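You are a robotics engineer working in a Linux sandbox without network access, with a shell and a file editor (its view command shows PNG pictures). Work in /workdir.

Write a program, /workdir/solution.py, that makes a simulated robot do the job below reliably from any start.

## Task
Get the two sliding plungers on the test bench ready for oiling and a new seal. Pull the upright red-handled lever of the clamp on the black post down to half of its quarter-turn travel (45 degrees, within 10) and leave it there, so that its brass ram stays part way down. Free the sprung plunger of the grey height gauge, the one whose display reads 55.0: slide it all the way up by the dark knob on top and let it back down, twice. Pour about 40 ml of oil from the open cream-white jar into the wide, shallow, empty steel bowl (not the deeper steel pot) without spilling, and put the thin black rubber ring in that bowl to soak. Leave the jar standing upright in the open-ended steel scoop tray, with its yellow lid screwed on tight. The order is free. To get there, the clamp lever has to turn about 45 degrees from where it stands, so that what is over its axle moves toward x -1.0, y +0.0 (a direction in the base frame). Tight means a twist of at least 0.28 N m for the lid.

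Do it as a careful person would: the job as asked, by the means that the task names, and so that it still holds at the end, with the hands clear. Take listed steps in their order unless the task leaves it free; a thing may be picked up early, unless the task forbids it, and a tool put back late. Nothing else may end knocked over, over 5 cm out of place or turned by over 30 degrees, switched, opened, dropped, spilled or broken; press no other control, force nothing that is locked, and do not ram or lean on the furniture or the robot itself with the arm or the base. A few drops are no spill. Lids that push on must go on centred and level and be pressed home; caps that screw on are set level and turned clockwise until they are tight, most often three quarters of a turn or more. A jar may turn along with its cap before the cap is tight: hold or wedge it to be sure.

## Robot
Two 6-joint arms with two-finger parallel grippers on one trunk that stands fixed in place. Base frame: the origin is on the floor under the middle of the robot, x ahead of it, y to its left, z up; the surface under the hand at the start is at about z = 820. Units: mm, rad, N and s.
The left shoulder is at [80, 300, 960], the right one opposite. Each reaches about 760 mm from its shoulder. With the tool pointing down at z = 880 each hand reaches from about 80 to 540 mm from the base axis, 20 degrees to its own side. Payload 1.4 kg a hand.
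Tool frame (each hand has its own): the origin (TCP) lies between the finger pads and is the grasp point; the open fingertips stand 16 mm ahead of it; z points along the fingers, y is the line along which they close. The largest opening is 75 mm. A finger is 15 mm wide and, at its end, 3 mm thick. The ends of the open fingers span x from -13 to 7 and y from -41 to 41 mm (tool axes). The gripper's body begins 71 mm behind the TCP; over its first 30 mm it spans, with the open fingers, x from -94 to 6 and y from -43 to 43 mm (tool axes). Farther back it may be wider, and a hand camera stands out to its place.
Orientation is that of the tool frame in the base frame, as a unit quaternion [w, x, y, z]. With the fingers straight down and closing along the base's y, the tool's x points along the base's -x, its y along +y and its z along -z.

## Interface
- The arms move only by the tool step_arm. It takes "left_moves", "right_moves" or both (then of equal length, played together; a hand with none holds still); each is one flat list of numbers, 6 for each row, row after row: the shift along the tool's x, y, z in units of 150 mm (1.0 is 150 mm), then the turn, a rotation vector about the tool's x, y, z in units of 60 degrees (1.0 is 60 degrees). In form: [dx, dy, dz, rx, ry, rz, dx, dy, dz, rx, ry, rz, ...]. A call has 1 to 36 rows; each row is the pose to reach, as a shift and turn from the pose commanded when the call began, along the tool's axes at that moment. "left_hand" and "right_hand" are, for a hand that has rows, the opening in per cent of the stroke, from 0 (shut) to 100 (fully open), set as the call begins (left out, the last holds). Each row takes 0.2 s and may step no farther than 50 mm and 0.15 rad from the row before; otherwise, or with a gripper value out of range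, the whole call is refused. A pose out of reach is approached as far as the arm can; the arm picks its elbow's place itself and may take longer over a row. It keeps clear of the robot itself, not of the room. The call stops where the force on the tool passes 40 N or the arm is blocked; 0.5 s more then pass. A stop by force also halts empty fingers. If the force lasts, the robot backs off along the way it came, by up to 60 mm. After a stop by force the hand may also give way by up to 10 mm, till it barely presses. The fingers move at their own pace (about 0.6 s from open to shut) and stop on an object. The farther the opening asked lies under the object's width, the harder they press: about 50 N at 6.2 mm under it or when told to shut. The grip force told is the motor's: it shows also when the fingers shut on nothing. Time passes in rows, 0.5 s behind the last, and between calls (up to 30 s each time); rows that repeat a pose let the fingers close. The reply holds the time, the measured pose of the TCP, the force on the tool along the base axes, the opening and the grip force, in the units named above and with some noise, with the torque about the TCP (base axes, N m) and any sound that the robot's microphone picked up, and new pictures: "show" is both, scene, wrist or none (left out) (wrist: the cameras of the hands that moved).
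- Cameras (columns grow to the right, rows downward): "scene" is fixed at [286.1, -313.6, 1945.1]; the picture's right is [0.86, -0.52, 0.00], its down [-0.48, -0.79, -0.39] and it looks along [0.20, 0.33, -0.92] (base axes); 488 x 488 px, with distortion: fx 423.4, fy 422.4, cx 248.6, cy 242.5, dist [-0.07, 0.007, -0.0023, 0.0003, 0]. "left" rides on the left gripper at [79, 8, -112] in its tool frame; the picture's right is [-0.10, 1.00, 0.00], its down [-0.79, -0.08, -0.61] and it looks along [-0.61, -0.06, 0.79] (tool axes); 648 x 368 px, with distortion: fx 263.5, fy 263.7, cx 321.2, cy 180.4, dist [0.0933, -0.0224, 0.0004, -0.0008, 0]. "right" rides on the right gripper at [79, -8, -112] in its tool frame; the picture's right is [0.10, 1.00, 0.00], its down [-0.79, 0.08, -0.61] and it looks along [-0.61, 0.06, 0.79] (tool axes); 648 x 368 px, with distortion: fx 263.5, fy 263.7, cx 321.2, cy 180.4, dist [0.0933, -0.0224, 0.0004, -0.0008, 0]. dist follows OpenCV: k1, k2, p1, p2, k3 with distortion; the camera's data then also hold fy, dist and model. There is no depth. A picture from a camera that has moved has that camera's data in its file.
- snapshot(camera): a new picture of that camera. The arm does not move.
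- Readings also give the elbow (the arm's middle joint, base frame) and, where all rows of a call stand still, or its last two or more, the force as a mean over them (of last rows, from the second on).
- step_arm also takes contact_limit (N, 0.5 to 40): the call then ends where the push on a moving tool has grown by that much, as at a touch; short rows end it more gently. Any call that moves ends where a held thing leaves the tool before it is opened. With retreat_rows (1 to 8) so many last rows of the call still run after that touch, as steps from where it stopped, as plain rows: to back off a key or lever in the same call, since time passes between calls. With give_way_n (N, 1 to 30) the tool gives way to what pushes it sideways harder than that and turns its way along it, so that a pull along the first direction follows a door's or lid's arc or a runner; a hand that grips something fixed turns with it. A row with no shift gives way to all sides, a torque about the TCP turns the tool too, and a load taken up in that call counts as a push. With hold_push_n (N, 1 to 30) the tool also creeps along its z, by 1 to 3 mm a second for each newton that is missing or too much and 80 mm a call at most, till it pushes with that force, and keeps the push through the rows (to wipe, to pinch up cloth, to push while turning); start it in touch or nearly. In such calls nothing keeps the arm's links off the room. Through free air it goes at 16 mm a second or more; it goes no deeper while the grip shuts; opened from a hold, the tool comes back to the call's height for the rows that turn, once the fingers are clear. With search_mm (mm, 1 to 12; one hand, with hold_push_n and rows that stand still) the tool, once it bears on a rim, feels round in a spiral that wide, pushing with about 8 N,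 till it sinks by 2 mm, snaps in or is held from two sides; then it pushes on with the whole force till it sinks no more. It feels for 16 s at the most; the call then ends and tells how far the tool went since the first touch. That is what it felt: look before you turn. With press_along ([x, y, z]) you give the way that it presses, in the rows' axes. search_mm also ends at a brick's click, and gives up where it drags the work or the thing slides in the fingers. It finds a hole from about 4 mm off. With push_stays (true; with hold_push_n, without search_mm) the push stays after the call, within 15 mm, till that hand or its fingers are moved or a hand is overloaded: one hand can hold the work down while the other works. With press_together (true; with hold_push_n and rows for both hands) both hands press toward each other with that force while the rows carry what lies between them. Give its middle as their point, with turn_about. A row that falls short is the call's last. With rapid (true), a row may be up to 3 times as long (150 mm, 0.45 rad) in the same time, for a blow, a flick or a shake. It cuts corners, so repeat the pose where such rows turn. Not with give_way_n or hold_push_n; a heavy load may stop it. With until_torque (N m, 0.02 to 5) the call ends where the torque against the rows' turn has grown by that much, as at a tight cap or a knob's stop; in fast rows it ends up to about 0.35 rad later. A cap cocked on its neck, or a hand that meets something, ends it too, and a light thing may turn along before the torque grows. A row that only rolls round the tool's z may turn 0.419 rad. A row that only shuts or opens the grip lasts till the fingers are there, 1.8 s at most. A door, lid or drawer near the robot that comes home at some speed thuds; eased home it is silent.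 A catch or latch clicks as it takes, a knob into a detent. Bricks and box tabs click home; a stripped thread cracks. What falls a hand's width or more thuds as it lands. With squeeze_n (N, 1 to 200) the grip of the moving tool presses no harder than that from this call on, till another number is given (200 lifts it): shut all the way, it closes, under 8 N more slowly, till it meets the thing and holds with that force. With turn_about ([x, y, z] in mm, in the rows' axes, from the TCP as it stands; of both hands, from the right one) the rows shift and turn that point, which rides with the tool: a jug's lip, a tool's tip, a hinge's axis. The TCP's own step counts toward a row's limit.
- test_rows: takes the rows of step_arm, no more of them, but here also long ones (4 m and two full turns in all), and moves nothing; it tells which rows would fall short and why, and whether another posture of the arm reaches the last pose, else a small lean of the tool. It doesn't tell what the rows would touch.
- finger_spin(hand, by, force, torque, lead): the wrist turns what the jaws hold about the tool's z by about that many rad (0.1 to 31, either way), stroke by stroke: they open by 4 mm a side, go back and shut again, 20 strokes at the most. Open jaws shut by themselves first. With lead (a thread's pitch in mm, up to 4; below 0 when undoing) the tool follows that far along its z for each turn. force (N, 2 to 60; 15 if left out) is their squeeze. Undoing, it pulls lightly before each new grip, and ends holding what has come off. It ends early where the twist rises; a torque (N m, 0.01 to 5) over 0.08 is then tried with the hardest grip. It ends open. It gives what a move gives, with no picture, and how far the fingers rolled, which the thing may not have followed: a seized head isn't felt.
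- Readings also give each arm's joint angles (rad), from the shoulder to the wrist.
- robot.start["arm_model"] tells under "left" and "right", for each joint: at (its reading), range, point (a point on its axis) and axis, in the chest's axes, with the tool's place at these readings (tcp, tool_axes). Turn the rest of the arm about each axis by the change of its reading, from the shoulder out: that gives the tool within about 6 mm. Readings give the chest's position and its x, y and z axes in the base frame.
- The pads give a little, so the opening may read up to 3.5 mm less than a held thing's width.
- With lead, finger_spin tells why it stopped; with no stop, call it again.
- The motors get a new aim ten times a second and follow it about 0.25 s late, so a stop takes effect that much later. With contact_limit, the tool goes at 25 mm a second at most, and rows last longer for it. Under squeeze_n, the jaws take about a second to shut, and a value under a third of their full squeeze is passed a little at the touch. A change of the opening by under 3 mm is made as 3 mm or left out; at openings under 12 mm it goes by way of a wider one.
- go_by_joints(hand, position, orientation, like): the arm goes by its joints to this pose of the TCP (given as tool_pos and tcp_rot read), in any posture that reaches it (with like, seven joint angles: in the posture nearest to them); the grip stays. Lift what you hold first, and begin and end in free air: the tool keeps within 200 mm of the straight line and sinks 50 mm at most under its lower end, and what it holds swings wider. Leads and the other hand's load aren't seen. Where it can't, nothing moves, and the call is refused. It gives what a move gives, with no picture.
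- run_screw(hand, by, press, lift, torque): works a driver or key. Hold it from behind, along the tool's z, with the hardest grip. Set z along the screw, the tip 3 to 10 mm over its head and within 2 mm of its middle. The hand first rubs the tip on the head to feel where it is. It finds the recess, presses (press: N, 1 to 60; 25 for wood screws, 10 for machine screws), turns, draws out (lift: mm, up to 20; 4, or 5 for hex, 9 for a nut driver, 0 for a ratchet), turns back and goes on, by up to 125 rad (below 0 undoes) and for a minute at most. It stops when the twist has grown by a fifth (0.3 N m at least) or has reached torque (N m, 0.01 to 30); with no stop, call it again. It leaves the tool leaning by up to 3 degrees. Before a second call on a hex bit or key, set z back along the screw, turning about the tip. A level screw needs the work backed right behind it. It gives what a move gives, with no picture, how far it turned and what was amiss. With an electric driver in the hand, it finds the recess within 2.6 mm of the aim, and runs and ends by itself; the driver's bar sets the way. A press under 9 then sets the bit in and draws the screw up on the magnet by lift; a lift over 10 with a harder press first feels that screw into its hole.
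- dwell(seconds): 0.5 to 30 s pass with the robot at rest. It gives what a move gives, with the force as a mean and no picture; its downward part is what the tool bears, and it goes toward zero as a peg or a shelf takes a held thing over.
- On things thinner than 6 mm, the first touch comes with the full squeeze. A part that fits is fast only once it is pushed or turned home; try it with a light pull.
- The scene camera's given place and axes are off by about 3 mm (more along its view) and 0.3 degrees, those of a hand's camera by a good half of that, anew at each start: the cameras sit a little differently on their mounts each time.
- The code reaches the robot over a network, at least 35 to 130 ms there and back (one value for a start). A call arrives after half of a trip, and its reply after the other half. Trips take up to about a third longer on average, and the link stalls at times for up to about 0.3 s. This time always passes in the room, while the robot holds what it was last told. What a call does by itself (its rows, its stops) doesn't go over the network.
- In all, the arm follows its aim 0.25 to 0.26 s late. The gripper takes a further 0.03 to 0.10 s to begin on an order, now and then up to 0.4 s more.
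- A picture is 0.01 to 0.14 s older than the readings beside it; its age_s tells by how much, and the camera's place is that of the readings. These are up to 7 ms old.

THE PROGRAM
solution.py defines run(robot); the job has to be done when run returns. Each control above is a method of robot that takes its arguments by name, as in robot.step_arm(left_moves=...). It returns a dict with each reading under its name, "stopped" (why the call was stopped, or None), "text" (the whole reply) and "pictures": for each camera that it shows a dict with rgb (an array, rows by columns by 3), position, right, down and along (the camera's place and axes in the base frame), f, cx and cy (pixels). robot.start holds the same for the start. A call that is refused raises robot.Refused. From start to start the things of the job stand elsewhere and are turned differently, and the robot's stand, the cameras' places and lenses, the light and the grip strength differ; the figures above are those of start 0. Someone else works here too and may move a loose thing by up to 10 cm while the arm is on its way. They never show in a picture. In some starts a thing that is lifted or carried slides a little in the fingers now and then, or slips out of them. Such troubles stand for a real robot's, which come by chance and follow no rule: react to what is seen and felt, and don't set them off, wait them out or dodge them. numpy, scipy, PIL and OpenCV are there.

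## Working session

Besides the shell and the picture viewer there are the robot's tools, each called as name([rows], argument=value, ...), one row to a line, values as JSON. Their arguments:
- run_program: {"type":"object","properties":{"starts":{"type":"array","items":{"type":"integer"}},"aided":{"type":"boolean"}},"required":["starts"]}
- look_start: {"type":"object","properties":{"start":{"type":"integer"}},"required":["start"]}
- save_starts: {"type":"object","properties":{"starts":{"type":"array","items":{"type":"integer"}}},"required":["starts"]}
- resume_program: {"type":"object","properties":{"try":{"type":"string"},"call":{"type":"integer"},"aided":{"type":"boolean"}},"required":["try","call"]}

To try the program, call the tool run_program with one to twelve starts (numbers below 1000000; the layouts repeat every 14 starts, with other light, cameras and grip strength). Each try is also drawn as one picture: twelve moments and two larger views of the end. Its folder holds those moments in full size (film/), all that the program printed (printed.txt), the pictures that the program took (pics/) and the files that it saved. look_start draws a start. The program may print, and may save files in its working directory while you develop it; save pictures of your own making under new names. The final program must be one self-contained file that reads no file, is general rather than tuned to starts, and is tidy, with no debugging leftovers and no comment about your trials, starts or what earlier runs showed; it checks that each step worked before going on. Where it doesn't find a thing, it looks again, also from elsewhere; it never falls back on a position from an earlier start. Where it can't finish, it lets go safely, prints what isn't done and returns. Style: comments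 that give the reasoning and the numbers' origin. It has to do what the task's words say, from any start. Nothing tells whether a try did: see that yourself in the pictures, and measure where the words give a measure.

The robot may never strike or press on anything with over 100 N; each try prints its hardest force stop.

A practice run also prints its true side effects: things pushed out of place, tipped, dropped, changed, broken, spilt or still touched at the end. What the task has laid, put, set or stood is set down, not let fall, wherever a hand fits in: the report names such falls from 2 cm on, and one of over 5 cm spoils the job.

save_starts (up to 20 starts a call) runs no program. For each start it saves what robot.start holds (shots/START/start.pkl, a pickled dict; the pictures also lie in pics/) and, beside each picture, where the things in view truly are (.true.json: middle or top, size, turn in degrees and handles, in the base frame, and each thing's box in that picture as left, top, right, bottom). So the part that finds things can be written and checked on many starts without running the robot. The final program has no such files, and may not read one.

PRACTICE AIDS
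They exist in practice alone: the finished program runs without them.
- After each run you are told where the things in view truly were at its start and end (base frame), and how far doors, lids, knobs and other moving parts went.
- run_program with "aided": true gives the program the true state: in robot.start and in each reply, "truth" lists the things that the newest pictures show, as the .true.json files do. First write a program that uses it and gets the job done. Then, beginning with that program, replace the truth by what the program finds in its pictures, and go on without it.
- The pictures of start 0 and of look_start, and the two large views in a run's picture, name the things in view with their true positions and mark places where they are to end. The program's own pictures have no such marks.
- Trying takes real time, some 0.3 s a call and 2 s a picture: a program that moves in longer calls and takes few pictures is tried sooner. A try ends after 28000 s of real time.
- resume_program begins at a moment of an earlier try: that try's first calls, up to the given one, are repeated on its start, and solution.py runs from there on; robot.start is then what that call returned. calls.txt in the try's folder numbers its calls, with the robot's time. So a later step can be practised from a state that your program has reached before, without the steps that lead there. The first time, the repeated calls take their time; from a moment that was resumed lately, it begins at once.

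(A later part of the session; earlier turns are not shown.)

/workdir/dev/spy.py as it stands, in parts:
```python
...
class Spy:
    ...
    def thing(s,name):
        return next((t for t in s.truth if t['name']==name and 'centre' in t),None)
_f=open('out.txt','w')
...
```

```bash
cd /workdir/dev; cut -c1-300 ../runs/013_start7/out.txt | sed "s/'centre'//g; s/'foot_top_z'[^}]*//g; s/left //; s/open=.*gf=[0-9.]*//; s/\.0\b//g; s/  */ /g"
```

```text
jar [521.05 51.32 819.38] 0.95570307970047 146 [-2.58 -2.6 0.73]
jar [521.81 53.39 819.53] 0.9260080456733704 146 [ 0.42 1.17 -0.84]
[0.83 1.29 2.47]
[-0.96 -0.19 -0.78]
p=[521.1 53.1 860.9] z=[ 0.5 -0.28 -0.82] F=[-4.95 2.59 0.13] T=[ 0.06 -0.07 0.03] 
[ -4.57 0.81 -10.72]
p=[318.8 12.5 862.9] z=[ 0.4 -0.44 -0.81] F=[-1.3 0.9 5.9] T=[ 0.15 0.26 -0.01] 
{: [317, 10, 864], 'yaw': -152, 'tilt': 0, }
jar [320.48 11.53 820. ] 0.8424657583236694 146
lid [393.22 82.58 820. ] 0.9634146094322205 82 [-1.58 -0.48 -2.76]
lid [393.17 81.82 820. ] 0.9036144614219666 83 [ 0.17 -0.99 0.15]
p=[393.3 82.7 839.2] z=[-0. 0.01 -1. ] F=[-1.9 0.4 2.8] T=[ 0. 0.05 -0.01] 
p=[393.2 82.7 837. ] z=[ 0. 0.01 -1. ] F=[ 1.13 -0.9 1.73] T=[-0.06 -0.02 -0.04] 
{: [392, 80, 929], 'yaw': 180, 'tilt': 0, } p=[393.9 81.5 938.9] z=[ 0. 0.01 -1. ] F=[-6.8 3.4 -2.8] T=[ 0.01 -0.02 -0.01] 
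lid in hand [-0.65 -0.01 18.52] [ 0.02 0.01 -1. ] 1 58
tap [0.07 3.7 ] [ 2.3 -3.41 84.83] [ 4.8 -3.2 5.2] [ 1. -2. 48.] [318, 6, 866] 2 5
tap [-2.14 3.69] [ 0.65 -2.87 85.7 ] [ 1.4 -0.9 6.2] [ 1. -1. 49.] [318, 7, 866] 2 5
tap [-1.13 0.54] [-1.29 -2.36 86.12] [ 4.8 -1.9 8.7] [-1. 0. 51.] [318, 7, 864] 1 1
tap [1.97 0.46] [ 0.51 -0.43 78.37] [ 0.7 -0.2 3.2] [ 0. 0. 43.] [317, 7, 864] 0 0
tap [ 0.3 -1.83] [-1.87 -2.35 78.55] [ 2.7 -1.5 4.8] [ 0. 0. 43.] [316, 7, 864] 0 0
tap [1.52 1.23] [ 0.28 1.39 78.45] [ 2.8 -3.1 3.7] [ 0. 0. 43.] [317, 10, 864] 0 0
tap [-1.02 2.73] [-2.51 2.34 78.59] [ 3.7 -2.3 7. ] [ 0. 0. 43.] [316, 12, 864] 0 0
tap [-1.18 0.72] [-2.65 0.85 78.57] [ 4.2 -2.5 5.9] [ 0. 0. 43.] [316, 10, 864] 0 0
tap [-2.2 0.42] [-3.52 0.42 78.59] [ 3.2 -1.1 5.4] [ 0. 0. 43.] [315, 10, 864] 0 0
tap [-1.78 -0.43] [-3.37 -0.94 78.56] [ 2.6 -2.2 4.6] [ 0. -1. 43.] [315, 9, 864] 0 0
tap [ 1.5 -0.32] [-0.43 -0.02 78.45] [ 4.5 -4.5 5.3] [ 0. 0. 43.] [317, 9, 864] 0 0
tap [-0.09 3.88] [-0.54 4.45 78.58] [ 2.3 -2.2 4.6] [ 0. 0. 43.] [317, 13, 864] 0 0
tap [2.77 2.35] [ 1.52 3.36 78.57] [-2.9 2.4 0.7] [ 0. -1. 43.] [318, 12, 864] 0 0
tap [ 0.25 -0.34] [-2.55 -0.65 78.67] [ 3.4 -1.5 5.2] [ 0. 0. 43.] [316, 9, 864] 0 0
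tap [-2.04 3.82] [-3.59 4.06 78.59] [ 2.7 -2.6 3.4] [ 1. 0. 43.] [313, 12, 864] 0 0
tap [ 0.1 -1.3] [-1.85 -1.34 78.36] [ 1.7 -0.3 4.3] [ 0. 0. 43.] [316, 8, 864] 0 0
tap [0.74 2.66] [-0.97 3.19 78.56] [ 0.6 -1.3 3. ] [ 0. -1. 43.] [316, 12, 864] 0 0
tap [0.68 3.5 ] [-1.15 4.3 78.56] [ 2.8 -2. 4.8] [ 0. 0. 43.] [316, 13, 864] 0 0
tap [-2.76 1.17] [-3.78 0.66 78.47] [ 3.3 -2. 7.2] [ 0. 0. 43.] [314, 10, 864] 0 0
tap [-0.24 -1.63] [-1.75 -0.34 78.57] [-3.2 3.4 0.8] [ 0. -1. 43.] [316, 9, 864] 0 0
tap [0.85 3.12] [-0. 3.5 78.66] [ 3.1 -2.3 5. ] [ 0. 0. 43.] [317, 12, 864] 0 0
tap [ 0.56 -0.44] [-0.91 -0.38 78.74] [ 2.7 -1.3 3.8] [ 0. 0. 43.] [317, 9, 864] 0 0
tap [-0. 1.04] [-1.43 2.91 78.57] [-4. 3.8 0.3] [ 0. 0. 43.] [316, 11, 864] 0 0
0 6 None p=[318.5 15.1 916.8] z=[-0. -0. -1.] F=[ 3.3 -3. 3.6] T=[ 0.1 0.02 -0.02] 1.63 []
 {: [315, 12, 907], 'yaw': -96, 'tilt': 0, } {: [316, 12, 864], 'yaw': -151, 'tilt': 0, }
40 6 None p=[320.2 14.6 916.5] z=[-0. 0. -1.] F=[-0.14 1.49 4.51] T=[0.07 0. 0.02] 0.95 []
 {: [318, 13, 907], 'yaw': -135, 'tilt': 0, } {: [318, 13, 864], 'yaw': 178, 'tilt': 0, }
80 6 None p=[320.6 14.7 916.5] z=[-0. 0. -1.] F=[-1.61 3.73 3.84] T=[-0.11 -0.09 0.11] 0.31 []
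 {: [319, 14, 907], 'yaw': -175, 'tilt': 0, } {: [319, 14, 864], 'yaw': 146, 'tilt': 0, }
120 6 None p=[318.6 14.1 916.7] z=[ 0. -0. -1.] F=[ 3.08 -3.19 5.04] T=[ 0.02 -0.05 0.08] -0.31 []
 {: [318, 15, 907], 'yaw': 145, 'tilt': 0, } {: [318, 15, 864], 'yaw': 114, 'tilt': 0, }
160 6 None p=[320.9 12.7 916.8] z=[ 0. -0.01 -1. ] F=[ 4.2 -4.74 5.26] T=[ 0.01 -0.02 0.05] -0.96 []
 {: [321, 13, 907], 'yaw': 105, 'tilt': 0, } {: [321, 13, 864], 'yaw': 75, 'tilt': 0, }
200 6 None p=[320.4 11.6 917.1] z=[ 0.01 -0.01 -1. ] F=[ 3.52 -4.13 5.02] T=[0.05 0.09 0.06] -1.64 []
 {: [321, 11, 907], 'yaw': 65, 'tilt': 0, } {: [321, 11, 864], 'yaw': 42, 'tilt': 0, }
200 0 None p=[319.4 12.7 917.7] z=[ 0.01 -0. -1. ] F=[ 1.3 0.3 -1.9] T=[-0.03 -0.1 0.03] -1.64 []
 {: [319, 12, 907], 'yaw': 64, 'tilt': 0, } {: [319, 12, 864], 'yaw': 42, 'tilt': 0, }
0 0 None p=[319.3 12.5 919.2] z=[-0. -0.01 -1. ] F=[ 4.54 -4.34 0.79] T=[ 0. 0.03 -0.03] 1.63 []
 {: [319, 12, 907], 'yaw': 64, 'tilt': 0, } {: [319, 12, 864], 'yaw': 42, 'tilt': 0, }
0 10 None p=[318. 15.4 918.5] z=[-0.01 0.01 -1. ] F=[-1.8 1.7 4.5] T=[-0.1 -0.06 -0.05] 1.63 []
 {: [318, 15, 907], 'yaw': 65, 'tilt': 0, } {: [318, 15, 864], 'yaw': 42, 'tilt': 0, }
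40 10 None p=[317. 16.8 917.8] z=[-0.01 0.01 -1. ] F=[-3.92 4.27 6.68] T=[-0.03 -0.19 0.07] 0.96 []
 {: [319, 16, 906], 'yaw': 25, 'tilt': 0, } {: [319, 17, 864], 'yaw': 39, 'tilt': 0, }
80 10 None p=[318. 18.7 917.5] z=[-0.01 0.02 -1. ] F=[-0.08 2.42 9.52] T=[-0.2 -0.14 0.06] 0.31 []
 {: [320, 17, 906], 'yaw': -15, 'tilt': 1, } {: [320, 18, 864], 'yaw': 33, 'tilt': 1, }
120 10 None p=[319.6 19.7 917.6] z=[-0. 0.02 -1. ] F=[ 4.61 -3.47 9.29] T=[-0.06 -0.03 0.07] -0.31 []
 {: [320, 17, 906], 'yaw': -55, 'tilt': 1, } {: [320, 17, 864], 'yaw': 31, 'tilt': 1, }
160 10 None p=[322.9 17. 917.4] z=[ 0.01 0.01 -1. ] F=[ 4.02 -1.87 7.89] T=[-0.17 0.04 0.08] -0.96 []
 {: [322, 14, 905], 'yaw': -95, 'tilt': 1, } {: [322, 14, 864], 'yaw': 21, 'tilt': 1, }
200 10 None p=[318.9 9.6 917.5] z=[ 0. -0.01 -1. ] F=[ 3.08 -4.73 8.67] T=[0.07 0.08 0.06] -1.63 []
 {: [315, 6, 905], 'yaw': -136, 'tilt': 0, } {: [315, 6, 864], 'yaw': -20, 'tilt': 0, }
200 0 None p=[318.9 11.7 918.4] z=[ 0.01 -0.01 -1. ] F=[ 1.8 -1.3 -0.8] T=[-0.01 -0.09 0.01] -1.64 []
 {: [314, 8, 905], 'yaw': -136, 'tilt': 0, } {: [314, 8, 864], 'yaw': -20, 'tilt': 0, }
0 0 None p=[319. 12.8 920.1] z=[-0.01 -0.01 -1. ] F=[ 2.92 -2.52 -0.1 ] T=[ 0.07 -0.01 -0.04] 1.63 []
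 {: [314, 8, 905], 'yaw': -136, 'tilt': 0, } {: [314, 8, 864], 'yaw': -20, 'tilt': 0, }
0 28 None p=[317.1 15.1 915.6] z=[-0.01 0.01 -1. ] F=[ 2.2 -1.1 23.1] T=[ 0.13 -0.19 -0.04] 1.63 []
 {: [314, 8, 905], 'yaw': -136, 'tilt': 0, } {: [314, 8, 864], 'yaw': -20, 'tilt': 0, }
40 28 None p=[317.3 12.9 915.2] z=[-0.03 -0.01 -1. ] F=[ 2.09 -0.42 26.61] T=[ 0.34 -0.11 0.08] 0.97 []
 {: [313, 9, 905], 'yaw': -175, 'tilt': 1, } {: [313, 8, 864], 'yaw': -21, 'tilt': 1, }
80 28 None p=[314.5 11.2 915.1] z=[-0.03 -0.01 -1. ] F=[ 0.47 -0.89 26.32] T=[ 0.3 -0.08 0.14] 0.33 []
 {: [311, 10, 905], 'yaw': 145, 'tilt': 1, } {: [311, 9, 864], 'yaw': -28, 'tilt': 1, }
120 28 None p=[306.8 19.3 916.1] z=[-0.04 0.03 -1. ] F=[-0.22 -1.98 25.29] T=[-0.25 -0.41 0.08] -0.29 []
 {: [303, 20, 904], 'yaw': 105, 'tilt': 1, } {: [302, 20, 864], 'yaw': -66, 'tilt': 1, }
160 28 None p=[309.7 28.7 916.3] z=[-0.03 0.06 -1. ] F=[ 0.16 0.07 25.27] T=[-0.43 -0.24 0.1 ] -0.94 []
 {: [311, 32, 905], 'yaw': 65, 'tilt': 2, } {: [310, 34, 865], 'yaw': -105, 'tilt': 2, }
200 28 None p=[319.1 33.3 916. ] z=[ 0.01 0.08 -1. ] F=[ 0.17 1.69 24.83] T=[-0.4 -0.06 0.05] -1.61 []
 {: [324, 35, 905], 'yaw': 26, 'tilt': 3, } {: [324, 37, 865], 'yaw': -144, 'tilt': 3, }
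200 0 None p=[319.8 23.3 920. ] z=[ 0.02 0.03 -1. ] F=[-0.8 2.4 0.1] T=[ 0.12 -0.08 0.05] -1.63 []
 {: [323, 25, 905], 'yaw': 25, 'tilt': 1, } {: [322, 26, 865], 'yaw': -145, 'tilt': 1, }
0 0 None p=[319.8 14.5 920.1] z=[ 0. 0. -1.] F=[ 0.64 -0.68 -0.62] T=[ 0.04 -0.05 -0.03] 1.63 []
 {: [256, 22, 904], 'yaw': 62, 'tilt': 12, } {: [264, 22, 865], 'yaw': -108, 'tilt': 12, }
p=[319.1 15.2 961.9] z=[ 0. -0.01 -1. ] F=[-3.8 3.8 -3.9] T=[-0.03 -0.1 0.01] {: [274, 22, 904], 'yaw': 62, 'tilt': 0, } {: [274, 22, 864], 'yaw': -108, 'tilt': 0, }
```

```bash
cd /workdir; ls; ls dev; wc -l dev/*.py; cat dev/core.py
```

```text
dev
dump.py
pics
runs
shots
solution.py
start0
v
base0.py
cam.py
core.py
devlib.py
e1.py
e2.py
e3.py
e4.py
e5.py
e6.py
e7.py
e8.py
e9.py
edges.py
ehelp.py
models.py
mont.py
sfm.py
sfm2.py
show.py
spy.py
survey.py
t1.py
t10.py
t11.py
t12.py
t13.py
t14.py
t15.py
t16.py
t17.py
t18.py
t19.py
t2.py
t3.py
t4.py
t5.py
t6.py
t7.py
t8.py
t9.py
   84 dev/base0.py
   15 dev/cam.py
  436 dev/core.py
   68 dev/devlib.py
   25 dev/e1.py
   28 dev/e2.py
   38 dev/e3.py
   27 dev/e4.py
   55 dev/e5.py
   31 dev/e6.py
   38 dev/e7.py
   23 dev/e8.py
   45 dev/e9.py
  103 dev/edges.py
   12 dev/ehelp.py
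   45 dev/models.py
   11 dev/mont.py
   20 dev/sfm.py
   64 dev/sfm2.py
    8 dev/show.py
   52 dev/spy.py
   26 dev/survey.py
   15 dev/t1.py
    5 dev/t10.py
   10 dev/t11.py
   17 dev/t12.py
    9 dev/t13.py
   18 dev/t14.py
   13 dev/t15.py
   10 dev/t16.py
   14 dev/t17.py
    7 dev/t18.py
   12 dev/t19.py
   14 dev/t2.py
   11 dev/t3.py
   10 dev/t4.py
   34 dev/t5.py
   32 dev/t6.py
   19 dev/t7.py
   12 dev/t8.py
   25 dev/t9.py
 1541 total
import cv2
import numpy as np
from scipy.spatial.transform import Rotation

BENCH = 820.0                       # height of the bench top, from the task
UP = np.array([0.0, 0.0, 1.0])


class Trouble(Exception):
    """A step could not be done or could not be confirmed."""


# ------------------------------------------------------------------ geometry

def vec(*v):
    return np.array(v, float)


def unit(v):
    return v / np.linalg.norm(v, axis=-1, keepdims=True)


def norm(v):
    return float(np.linalg.norm(v))


def turn(rotvec):
    return Rotation.from_rotvec(rotvec).as_matrix()


def rotvec(R):
    return Rotation.from_matrix(R).as_rotvec()


def yaw(deg):
    return turn(UP * np.radians(deg))


def level(deg):
    """The level unit vector with this heading."""
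    return yaw(deg)[:, 0]


def heading(v):
    return float(np.degrees(np.arctan2(v[1], v[0])))


def at_height(p, h):
    """The point h mm over the bench, above or below p."""
    return vec(p[0], p[1], BENCH + h)


def aim(head, pitch, roll=0.0):
    """Tool axes for fingers with this heading and pitch (90 is straight down)."""
    return yaw(head) @ turn([0, np.radians(pitch - 90), 0]) @ np.diag([-1.0, 1, -1]) @ yaw(roll)


def as_axes(columns):
    u, _, v = np.linalg.svd(np.array(columns, float).T)
    return u @ v


def circle(centre, radius, axis=UP, n=72):
    a = unit(np.cross([0.0, 1.0, 0.0], axis))
    t = np.linspace(0, 2 * np.pi, n, endpoint=False)[:, None]
    return centre + radius * (np.cos(t) * a + np.sin(t) * np.cross(axis, a))


def ease(n):
    """n fractions up to 1 that start and end slowly, so that nothing sloshes."""
    return (1 - np.cos(np.pi * np.arange(1, n + 1) / n)) / 2


# ---------------------------------------------------------------------- arms

JOINTS = [0, 1, 3, 4, 5, 6]         # the third of the seven listed joints is fixed
# How far each joint trails its command because of friction (rad).
TRAIL = vec(3.5, 12, 7.5, 4.5, 6, 4.5) / 1000
STIFFNESS = vec(80, 80, 80, 20, 20, 15)        # of the joints' controllers (N m per rad)
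# How far each joint yields to its load behind the motor's encoder (rad per N m).
FLEX = np.radians([0, 0.045, 0.22, 0.1, 1.1, 0])
LINK_KG = vec(1.47, 0.98, 0.47, 0.4, 0.7)      # rough masses, used only with FLEX
# An arm's unknown errors and their likely sizes: six joint zeros, the place of its
# foot, and the shift and turn of the camera on its mount.
ARM_SIGMA = np.r_[np.radians([1.5, 1, 1, 4, 4, 4]), 12, 12, 5, 1.5, 1.5, 1.5, np.radians([0.2] * 3)]


class Arm:
    """One arm: its kinematics as read and as they truly are, and its latest state."""

    def __init__(self, robot, side):
        self.robot, self.side = robot, side
        self.out = 1 if side == "left" else -1      # sign of y on this arm's side
        model, chest = robot.start["arm_model"][side], vec(*robot.start["chest position"])
        self.zero = np.array(model["at"])[JOINTS]
        self.limits = np.array(model["range"])[JOINTS]
        self.points = np.array(model["point"])[JOINTS] + chest
        self.axes = unit(np.array(model["axis"])[JOINTS])
        self.tcp, self.tool = np.array(model["tcp"]) + chest, as_axes(model["tool_axes"])
        self.errors = np.zeros(len(ARM_SIGMA))
        self.read(robot.start)
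        self.rest()
        # Where the camera sits in the tool frame, by the readings.
        picture = robot.start["pictures"][side]
        p, R = self.chain(self.q)[:2]
        self.eye = R.T @ (picture["position"] - p)
        self.eye_axes = R.T @ as_axes([picture[k] for k in ("right", "down", "along")])

    def chain(self, q):
        """The tool's pose and every joint's point and axis at the angles q."""
        R, t = np.eye(3), np.zeros(3)
        points, axes = np.empty((6, 3)), np.empty((6, 3))
        for i, step in enumerate(turn(self.axes * (q - self.zero)[:, None])):
            points[i], axes[i] = R @ self.points[i] + t, R @ self.axes[i]
            t, R = t + R @ (self.points[i] - step @ self.points[i]), R @ step
        return R @ self.tcp + t, R @ self.tool, points, axes

    def sag(self, q):
        """How far the joints yield to the arm's weight."""
        p, R, P, axes = self.chain(q)
        centres = np.vstack([(P[1:4] + P[2:5]) / 2, P[5], p + R @ [-44, 0, -90]])
        levers = (centres[None] - P[:, None]) / 1000
        beyond = np.arange(1, 6)[None] >= np.arange(6)[:, None]
        moments = np.cross((levers * (beyond * LINK_KG)[..., None]).sum(1), -9.81 * UP)
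        return FLEX * (axes * moments).sum(1)

    def true_pose(self, q):
        p, R = self.chain(q + self.errors[:6] + self.sag(q))[:2]
        return p + self.errors[6:9], R

    def angles(self, p, R, q):
        """Angles near q at which the ideal arm has this pose, and the miss in mm."""
        for _ in range(40):
            now, axes_now, P, axes = self.chain(q)
            miss = np.r_[(p - now) / 200, rotvec(R @ axes_now.T)]
            if np.abs(miss).max() < 5e-5:
                break
            J = np.vstack([np.cross(axes, now - P).T / 200, axes.T])
            step = np.linalg.solve(J.T @ J + 1e-3 * np.eye(6), J.T @ miss)
            q = np.clip(q + step * min(1, 0.4 / np.abs(step).max()),
                        self.limits[:, 0] - 0.1, self.limits[:, 1] + 0.1)
        return q, 200 * norm(miss)

    def solve(self, p, R, near=None):
        """The readings at which the tool truly has this pose, or None if out of reach."""
        near = self.q if near is None else near
        q, miss = self.angles(p - self.errors[6:9], R, near + self.errors[:6])
        q = q - self.errors[:6] - self.sag(q)
        return q if miss < 0.5 and self.room(q) > 0.02 else None

    def room(self, q):
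        """Distance to the nearest joint limit; a straight elbow counts as one, 0.3 rad early."""
        low = self.limits[:, 0] + [0, 0, 0.3, 0, 0, 0]
        return float(np.minimum(q - low, self.limits[:, 1] - q).min())

    def read(self, reply):
        w, x, y, z = reply[self.side + "_tcp_rot"]
        self.q = self.angles(vec(*reply[self.side + "_tool_pos"]),
                             Rotation.from_quat([x, y, z, w]).as_matrix(),
                             np.array(reply[self.side + "_joint angles"])[JOINTS])[0]
        self.force = vec(*reply.get(self.side + "_mean force", reply[self.side + "_force"]))
        self.torque = vec(*reply[self.side + "_torque"])
        self.opening = reply[self.side + "_opening"]
        self.squeeze = reply[self.side + "_gripper_force"]

    @property
    def p(self):
        return self.true_pose(self.q)[0]

    @property
    def R(self):
        return self.true_pose(self.q)[1]

    def facing(self, p):
        """The heading from this arm's foot to p: the one that keeps the wrist straight."""
        return heading(p - self.points[0])

    def play(self, qs, opening=None, touching=False, push=None, **options):
        """Send the joints through the angles qs, one row each, and return the last reply.
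        In free air the command is corrected by what the joints fell short; when `touching`
        something it is not, so that the push stays known. `push` is a force to exert (N)."""
        qs, count, push_before = list(qs), 0, self.push
        push = np.zeros(3) if push is None else push
        while True:
            p0, R0 = self.chain(self.sent)[:2]
            rows = []
            for q in qs[count:count + 36]:
                count += 1
                # Lead each joint by its friction, in the direction in which it moves.
                moved = np.abs(q - self.goal) > 0.0012
                self.lean = np.where(moved, np.sign(q - self.goal), self.lean)
                self.goal = np.where(moved, q, self.goal)
                self.push = push_before + (push - push_before) * count / len(qs)
                p, _, points, axes = self.chain(q)
                spring = np.cross(axes, (p - points) / 1000) @ self.push / STIFFNESS
                self.sent = q + TRAIL * self.lean + self.short + spring
                p, R = self.chain(self.sent)[:2]
                rows += [*(R0.T @ (p - p0) / 150), *(rotvec(R0.T @ R) / (np.pi / 3))]
            call = {self.side + "_moves": [float(v) for v in rows], **options}
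            if opening is not None:
                call[self.side + "_hand"] = float(np.clip(opening / 0.75, 0, 100))
            reply = self.robot.step_arm(**call)
            self.read(reply)
            if reply["stopped"]:        # a stop takes the command back to the tool
                self.rest()
            if reply["stopped"] or count == len(qs):
                break
        if not touching:
            self.goal, self.short = self.q, self.sent - self.q - TRAIL * self.lean
        return reply

    def rest(self):
        """Take it that the command lies where the arm is."""
        self.sent, self.goal = self.q, self.q
        self.lean = np.zeros(6)     # -1 to 1: which way each joint last dragged its friction
        self.short = np.zeros(6)    # what each joint falls short apart from that
        self.push = np.zeros(3)

    def follow(self, poses, near=None):
        """The angles for a list of poses, or None if one of them is out of reach."""
        qs = [self.q if near is None else near]
        for p, R in poses:
            qs.append(self.solve(p, R, qs[-1]))
            if qs[-1] is None:
                return None
        return qs[1:]

    def line(self, p, R=None, step=25.0, opening=None, hold=0, smooth=False, **options):
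        """Move the tool straight to a pose, by at most `step` mm a row."""
        p0, R0 = self.true_pose(self.goal)
        w = np.zeros(3) if R is None else rotvec(R0.T @ R)
        n = max(norm(p - p0) / step, norm(w) / min(0.1, step / 150), 1)
        parts = ease(int(np.ceil(1.6 * n))) if smooth else np.linspace(0, 1, int(np.ceil(n)) + 1)[1:]
        qs = self.follow([(p0 + f * (p - p0), R0 @ turn(f * w)) for f in parts])
        if qs is None:
            raise Trouble(f"the {self.side} hand cannot reach {np.round(p)}")
        return self.play(qs + qs[-1:] * hold, opening, **options)

    def sweep(self, q, start=None, step=35.0):
        """Evenly spaced angles from `start` to q, within the limits for a row."""
        start = self.goal if start is None else start
        poses = [self.chain(start + f * (q - start))[:2] for f in np.linspace(0, 1, 9)]
        worst = max(max(norm(b[0] - a[0]) / step, norm(rotvec(a[1].T @ b[1])) / 0.105)
                    for a, b in zip(poses, poses[1:]))
        n = max(1, int(np.ceil(8 * worst)))
        return [start + (q - start) * i / n for i in range(1, n + 1)]

    def settle(self, p, R, within=1.0, tries=5):
        """Nudge the sticky joints until the tool is this near the pose."""
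        for _ in range(tries):
            if norm(self.p - p) < within and norm(rotvec(self.R.T @ R)) < 0.012 * within:
                break
            self.line(p, R)

    def grip(self, opening, rows=4, **options):
        return self.play([self.goal] * rows, opening, touching=True, **options)

    def look(self):
        """A new picture from this hand's camera."""
        return View(self.robot.snapshot(camera=self.side)["pictures"][self.side], self)


# ------------------------------------------------------------------- cameras

SCENE_SIGMA = np.r_[3, 3, 5, np.radians([0.3] * 3)]     # the task's figures


def finger_corners(opening, side):
    """Corners of one finger in the tool frame: a thin tip that widens to a broad root."""
    y = opening / 2
    return np.array([[x, side * (y + dy), z] for x, dy, z in [
        (7, 0, 16), (7, 3, 16), (-9, 0, 16), (-9, 3, 16),
        (7, 0, -60), (7, 24, -60), (-70, 0, -60), (-70, 24, -60)]])


class View:
    """A picture with its camera. A hand's picture also knows the posture it was taken in."""

    def __init__(self, picture, arm=None, errors=None):
        self.rgb, self.arm = picture["rgb"], arm
        self.K = np.array([[picture["f"], 0, picture["cx"]],
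                           [0, picture.get("fy", picture["f"]), picture["cy"]], [0, 0, 1.0]])
        self.dist = np.array(picture.get("dist", np.zeros(5)), float)
        self.given = (np.array(picture["position"], float),
                      as_axes([picture[k] for k in ("right", "down", "along")]))
        self.clear = np.full(self.rgb.shape[:2], 255, np.uint8)     # 0 where the own hand is
        if arm:
            R = self.given[1] @ arm.eye_axes.T
            self.q = arm.angles(self.given[0] - R @ arm.eye, R, arm.q)[0]
            self.bent = self.q + arm.sag(self.q)
            self.o, self.R = arm.eye, arm.eye_axes
            for side in (-1, 1):
                hull = cv2.convexHull(self.pixels(finger_corners(arm.opening, side)).astype(np.int32))
                cv2.fillConvexPoly(self.clear, hull, 0)
            self.clear[int(self.pixels(vec(7, 0, -60))[0, 1]):] = 0
            self.clear = cv2.erode(self.clear, np.ones((11, 11), np.uint8))
        self.place(arm.errors if arm else np.zeros(6) if errors is None else errors)

    def pose(self, errors):
        """The camera's true place and axes, given its arm's or its own errors."""
        if not self.arm:
            return self.given[0] + errors[:3], turn(errors[3:]) @ self.given[1]
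        p, R = self.arm.chain(self.bent + errors[:6])[:2]
        return (p + errors[6:9] + R @ (self.arm.eye + errors[9:12]),
                R @ turn(errors[12:]) @ self.arm.eye_axes)

    def place(self, errors):
        self.o, self.R = self.pose(errors)

    def pixels(self, points):
        """Where points lie in the picture; those behind or far beside it land far outside."""
        c = (np.atleast_2d(points) - self.o) @ self.R
        x = c[..., :2] / np.maximum(c[..., 2:], 1e-3)
        r2 = np.minimum((x ** 2).sum(-1, keepdims=True), 3.0)
        k1, k2, p1, p2, k3 = self.dist
        x = np.clip(x, -20, 20)
        u, v = x[..., :1], x[..., 1:]
        x = x * (1 + r2 * (k1 + r2 * (k2 + r2 * k3))) + np.concatenate(
            [2 * p1 * u * v + p2 * (r2 + 2 * u * u), p1 * (r2 + 2 * v * v) + 2 * p2 * u * v], -1)
        return x * self.K.diagonal()[:2] + self.K[:2, 2]

    def rays(self, pixels):
        """Unit directions in the base frame through these pixels."""
        flat = cv2.undistortPointsIter(np.array(pixels, float).reshape(-1, 1, 2), self.K, self.dist,
                                       None, None, (cv2.TERM_CRITERIA_COUNT, 20, 0)).reshape(-1, 2)
        return unit(np.c_[flat, np.ones(len(flat))] @ self.R.T)

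    def on_plane(self, pixels, z):
        rays = self.rays(pixels)
        return self.o + rays * (z - self.o[2]) / rays[:, 2:]

    def sample(self, pixels, image=None):
        """The picture's values at an array of pixels, and which of them are in sight."""
        uv = np.asarray(pixels, np.float32)
        values = cv2.remap(self.rgb if image is None else image, uv, None, cv2.INTER_LINEAR,
                           borderMode=cv2.BORDER_REPLICATE)
        return values, cv2.remap(self.clear, uv, None, cv2.INTER_LINEAR) == 255


def plan_grid(x0, x1, y0, y1, z, step=1.0):
    """Points of a level grid; x runs down its rows and y along them."""
    x, y = np.meshgrid(np.arange(x0, x1, step), np.arange(y0, y1, step), indexing="ij")
    return np.dstack([x, y, np.full(x.shape, float(z))])


# --------------------------------------------------------------- calibration

def bench_marks(view):
    """Speckles of the bench top in one picture: their places, descriptors and pixels."""
    grid = plan_grid(180, 640, -450, 450, BENCH)
    rgb, seen = view.sample(view.pixels(grid))
    if view.arm:    # far parts are too blurred, and dark ones are not bench
        seen &= (np.linalg.norm(grid - view.o, axis=2) < 480) & (rgb.max(2) > 60)
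    weight, grey = seen.astype(np.float32), np.log(rgb.mean(2, dtype=np.float32) + 10)

    def blur(sigma):
        return cv2.GaussianBlur(grey * weight, (0, 0), sigma) / (cv2.GaussianBlur(weight, (0, 0), sigma) + 1e-4)

    grain = np.clip(128 + 1200 * (blur(0.8) - blur(5)) * weight, 0, 255).astype(np.uint8)
    inside = cv2.erode(seen.astype(np.uint8), np.ones((9, 9), np.uint8))
    keys, descriptors = cv2.SIFT_create(1500, contrastThreshold=0.02).detectAndCompute(grain, inside)
    if len(keys) < 20:
        return None
    places = grid[0, 0] + np.array([[k.pt[1], k.pt[0], 0] for k in keys])
    return places, descriptors, view.rays(view.pixels(places)) @ view.R


def shared_marks(a, b):
    """Camera-frame rays to the marks that two pictures share, or None."""
    apart = np.abs(a[0][:, None, :2] - b[0][None, :, :2]).max(2)
    unlike = (a[1] ** 2).sum(1)[:, None] + (b[1] ** 2).sum(1) - 2 * a[1] @ b[1].T
    unlike[apart > 90] = 1e9        # more than six degrees of error can shift a mark
    best, second = np.partition(unlike, 1, axis=1)[:, :2].T
    i = np.flatnonzero((best < 0.75 ** 2 * second) & (second < 1e9))
    j = unlike[i].argmin(1)
    if len(i) < 15:
        return None
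    H, agree = cv2.findHomography(a[0][i, :2], b[0][j, :2], cv2.RANSAC, 1.2)
    if H is None or len(set(j[agree.ravel() > 0])) < 15:
        return None
    keep = np.flatnonzero(agree)
    keep = keep[np.linspace(0, len(keep) - 1, min(40, len(keep))).astype(int)]
    return a[2][i[keep]], b[2][j[keep]]


def calibrate(views, arms):
    """Find the errors of both arms and of the scene camera that make all pictures agree on
    where the bench's speckles lie. Returns the scene camera's errors and, for each arm,
    how many of its pictures agree with others."""
    marks = [bench_marks(v) for v in views]
    pairs = [(i, j, shared_marks(marks[i], marks[j])) for i in range(len(views)) for j in range(i)
             if marks[i] and marks[j] and (views[i].arm or views[j].arm)]
    pairs = [pair for pair in pairs if pair[2]]
    if not pairs:
        return np.zeros(6), [0, 0]
    owner = [np.concatenate([[pair[k]] * len(pair[2][0]) for pair in pairs]) for k in (0, 1)]
    rays = [np.vstack([pair[2][k] for pair in pairs]) for k in (0, 1)]
    sigma, n = np.r_[ARM_SIGMA, ARM_SIGMA, SCENE_SIGMA], len(ARM_SIGMA)
    share = {arms[0]: slice(0, n), arms[1]: slice(n, 2 * n), None: slice(2 * n, None)}
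    # Each picture may also be a little off by itself: the joints have some play.
    play = np.r_[[0.6] * 3, np.radians([0.15] * 3)]

    def poses(x):
        return [v.pose((x * sigma)[share[v.arm]]) for v in views]

    def gaps(cameras, own):
        o = np.array([c[0] for c in cameras]) + own[:, :3] * play[:3]
        R = turn(own[:, 3:] * play[3:]) @ np.array([c[1] for c in cameras])
        hits = []
        for k, ray in zip(owner, rays):
            d = np.einsum("nij,nj->ni", R[k], ray)
            hits.append(o[k, :2] + d[:, :2] * ((BENCH - o[k, 2]) / d[:, 2])[:, None])
        # In proportion to the cameras' height, or sinking them all would shrink the gaps.
        return (hits[0] - hits[1]) * (nominal / (o[owner[0], 2] + o[owner[1], 2] - 2 * BENCH))[:, None]

    heights = np.array([v.given[0][2] - BENCH for v in views])
    nominal = heights[owner[0]] + heights[owner[1]]
    x, own = np.zeros(len(sigma)), np.zeros((len(views), 6))
    for k in range(14):
        cameras = poses(x)
        gap = gaps(cameras, own)
        columns = [gaps(poses(x + d), own) - gap for d in 1e-3 * np.eye(len(x))]
        columns += [gaps(cameras, own + d.reshape(own.shape)) - gap for d in 1e-3 * np.eye(own.size)]
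        J = np.array(columns).reshape(len(columns), -1).T / 1e-3
        miss = np.linalg.norm(gap, axis=1)
        weight = np.repeat(1 / (1 + (miss / max(1.0, 40 * 0.6 ** k)) ** 2), 2)
        step = np.linalg.solve(J.T @ (J * weight[:, None]) + np.eye(J.shape[1]),
                               J.T @ (weight * gap.ravel()) + np.r_[x, own.ravel()])
        x, own = x - step[:len(x)], own - step[len(x):].reshape(own.shape)
    errors = x * sigma
    for arm in arms:
        arm.errors = errors[share[arm]]
    for view in views:
        view.place(errors[share[view.arm]])
    good = np.bincount(np.concatenate([k[miss < 1.0] for k in owner]), minlength=len(views)) >= 40
    return errors[share[None]], [sum(g for g, v in zip(good, views) if v.arm is arm) for arm in arms]
```

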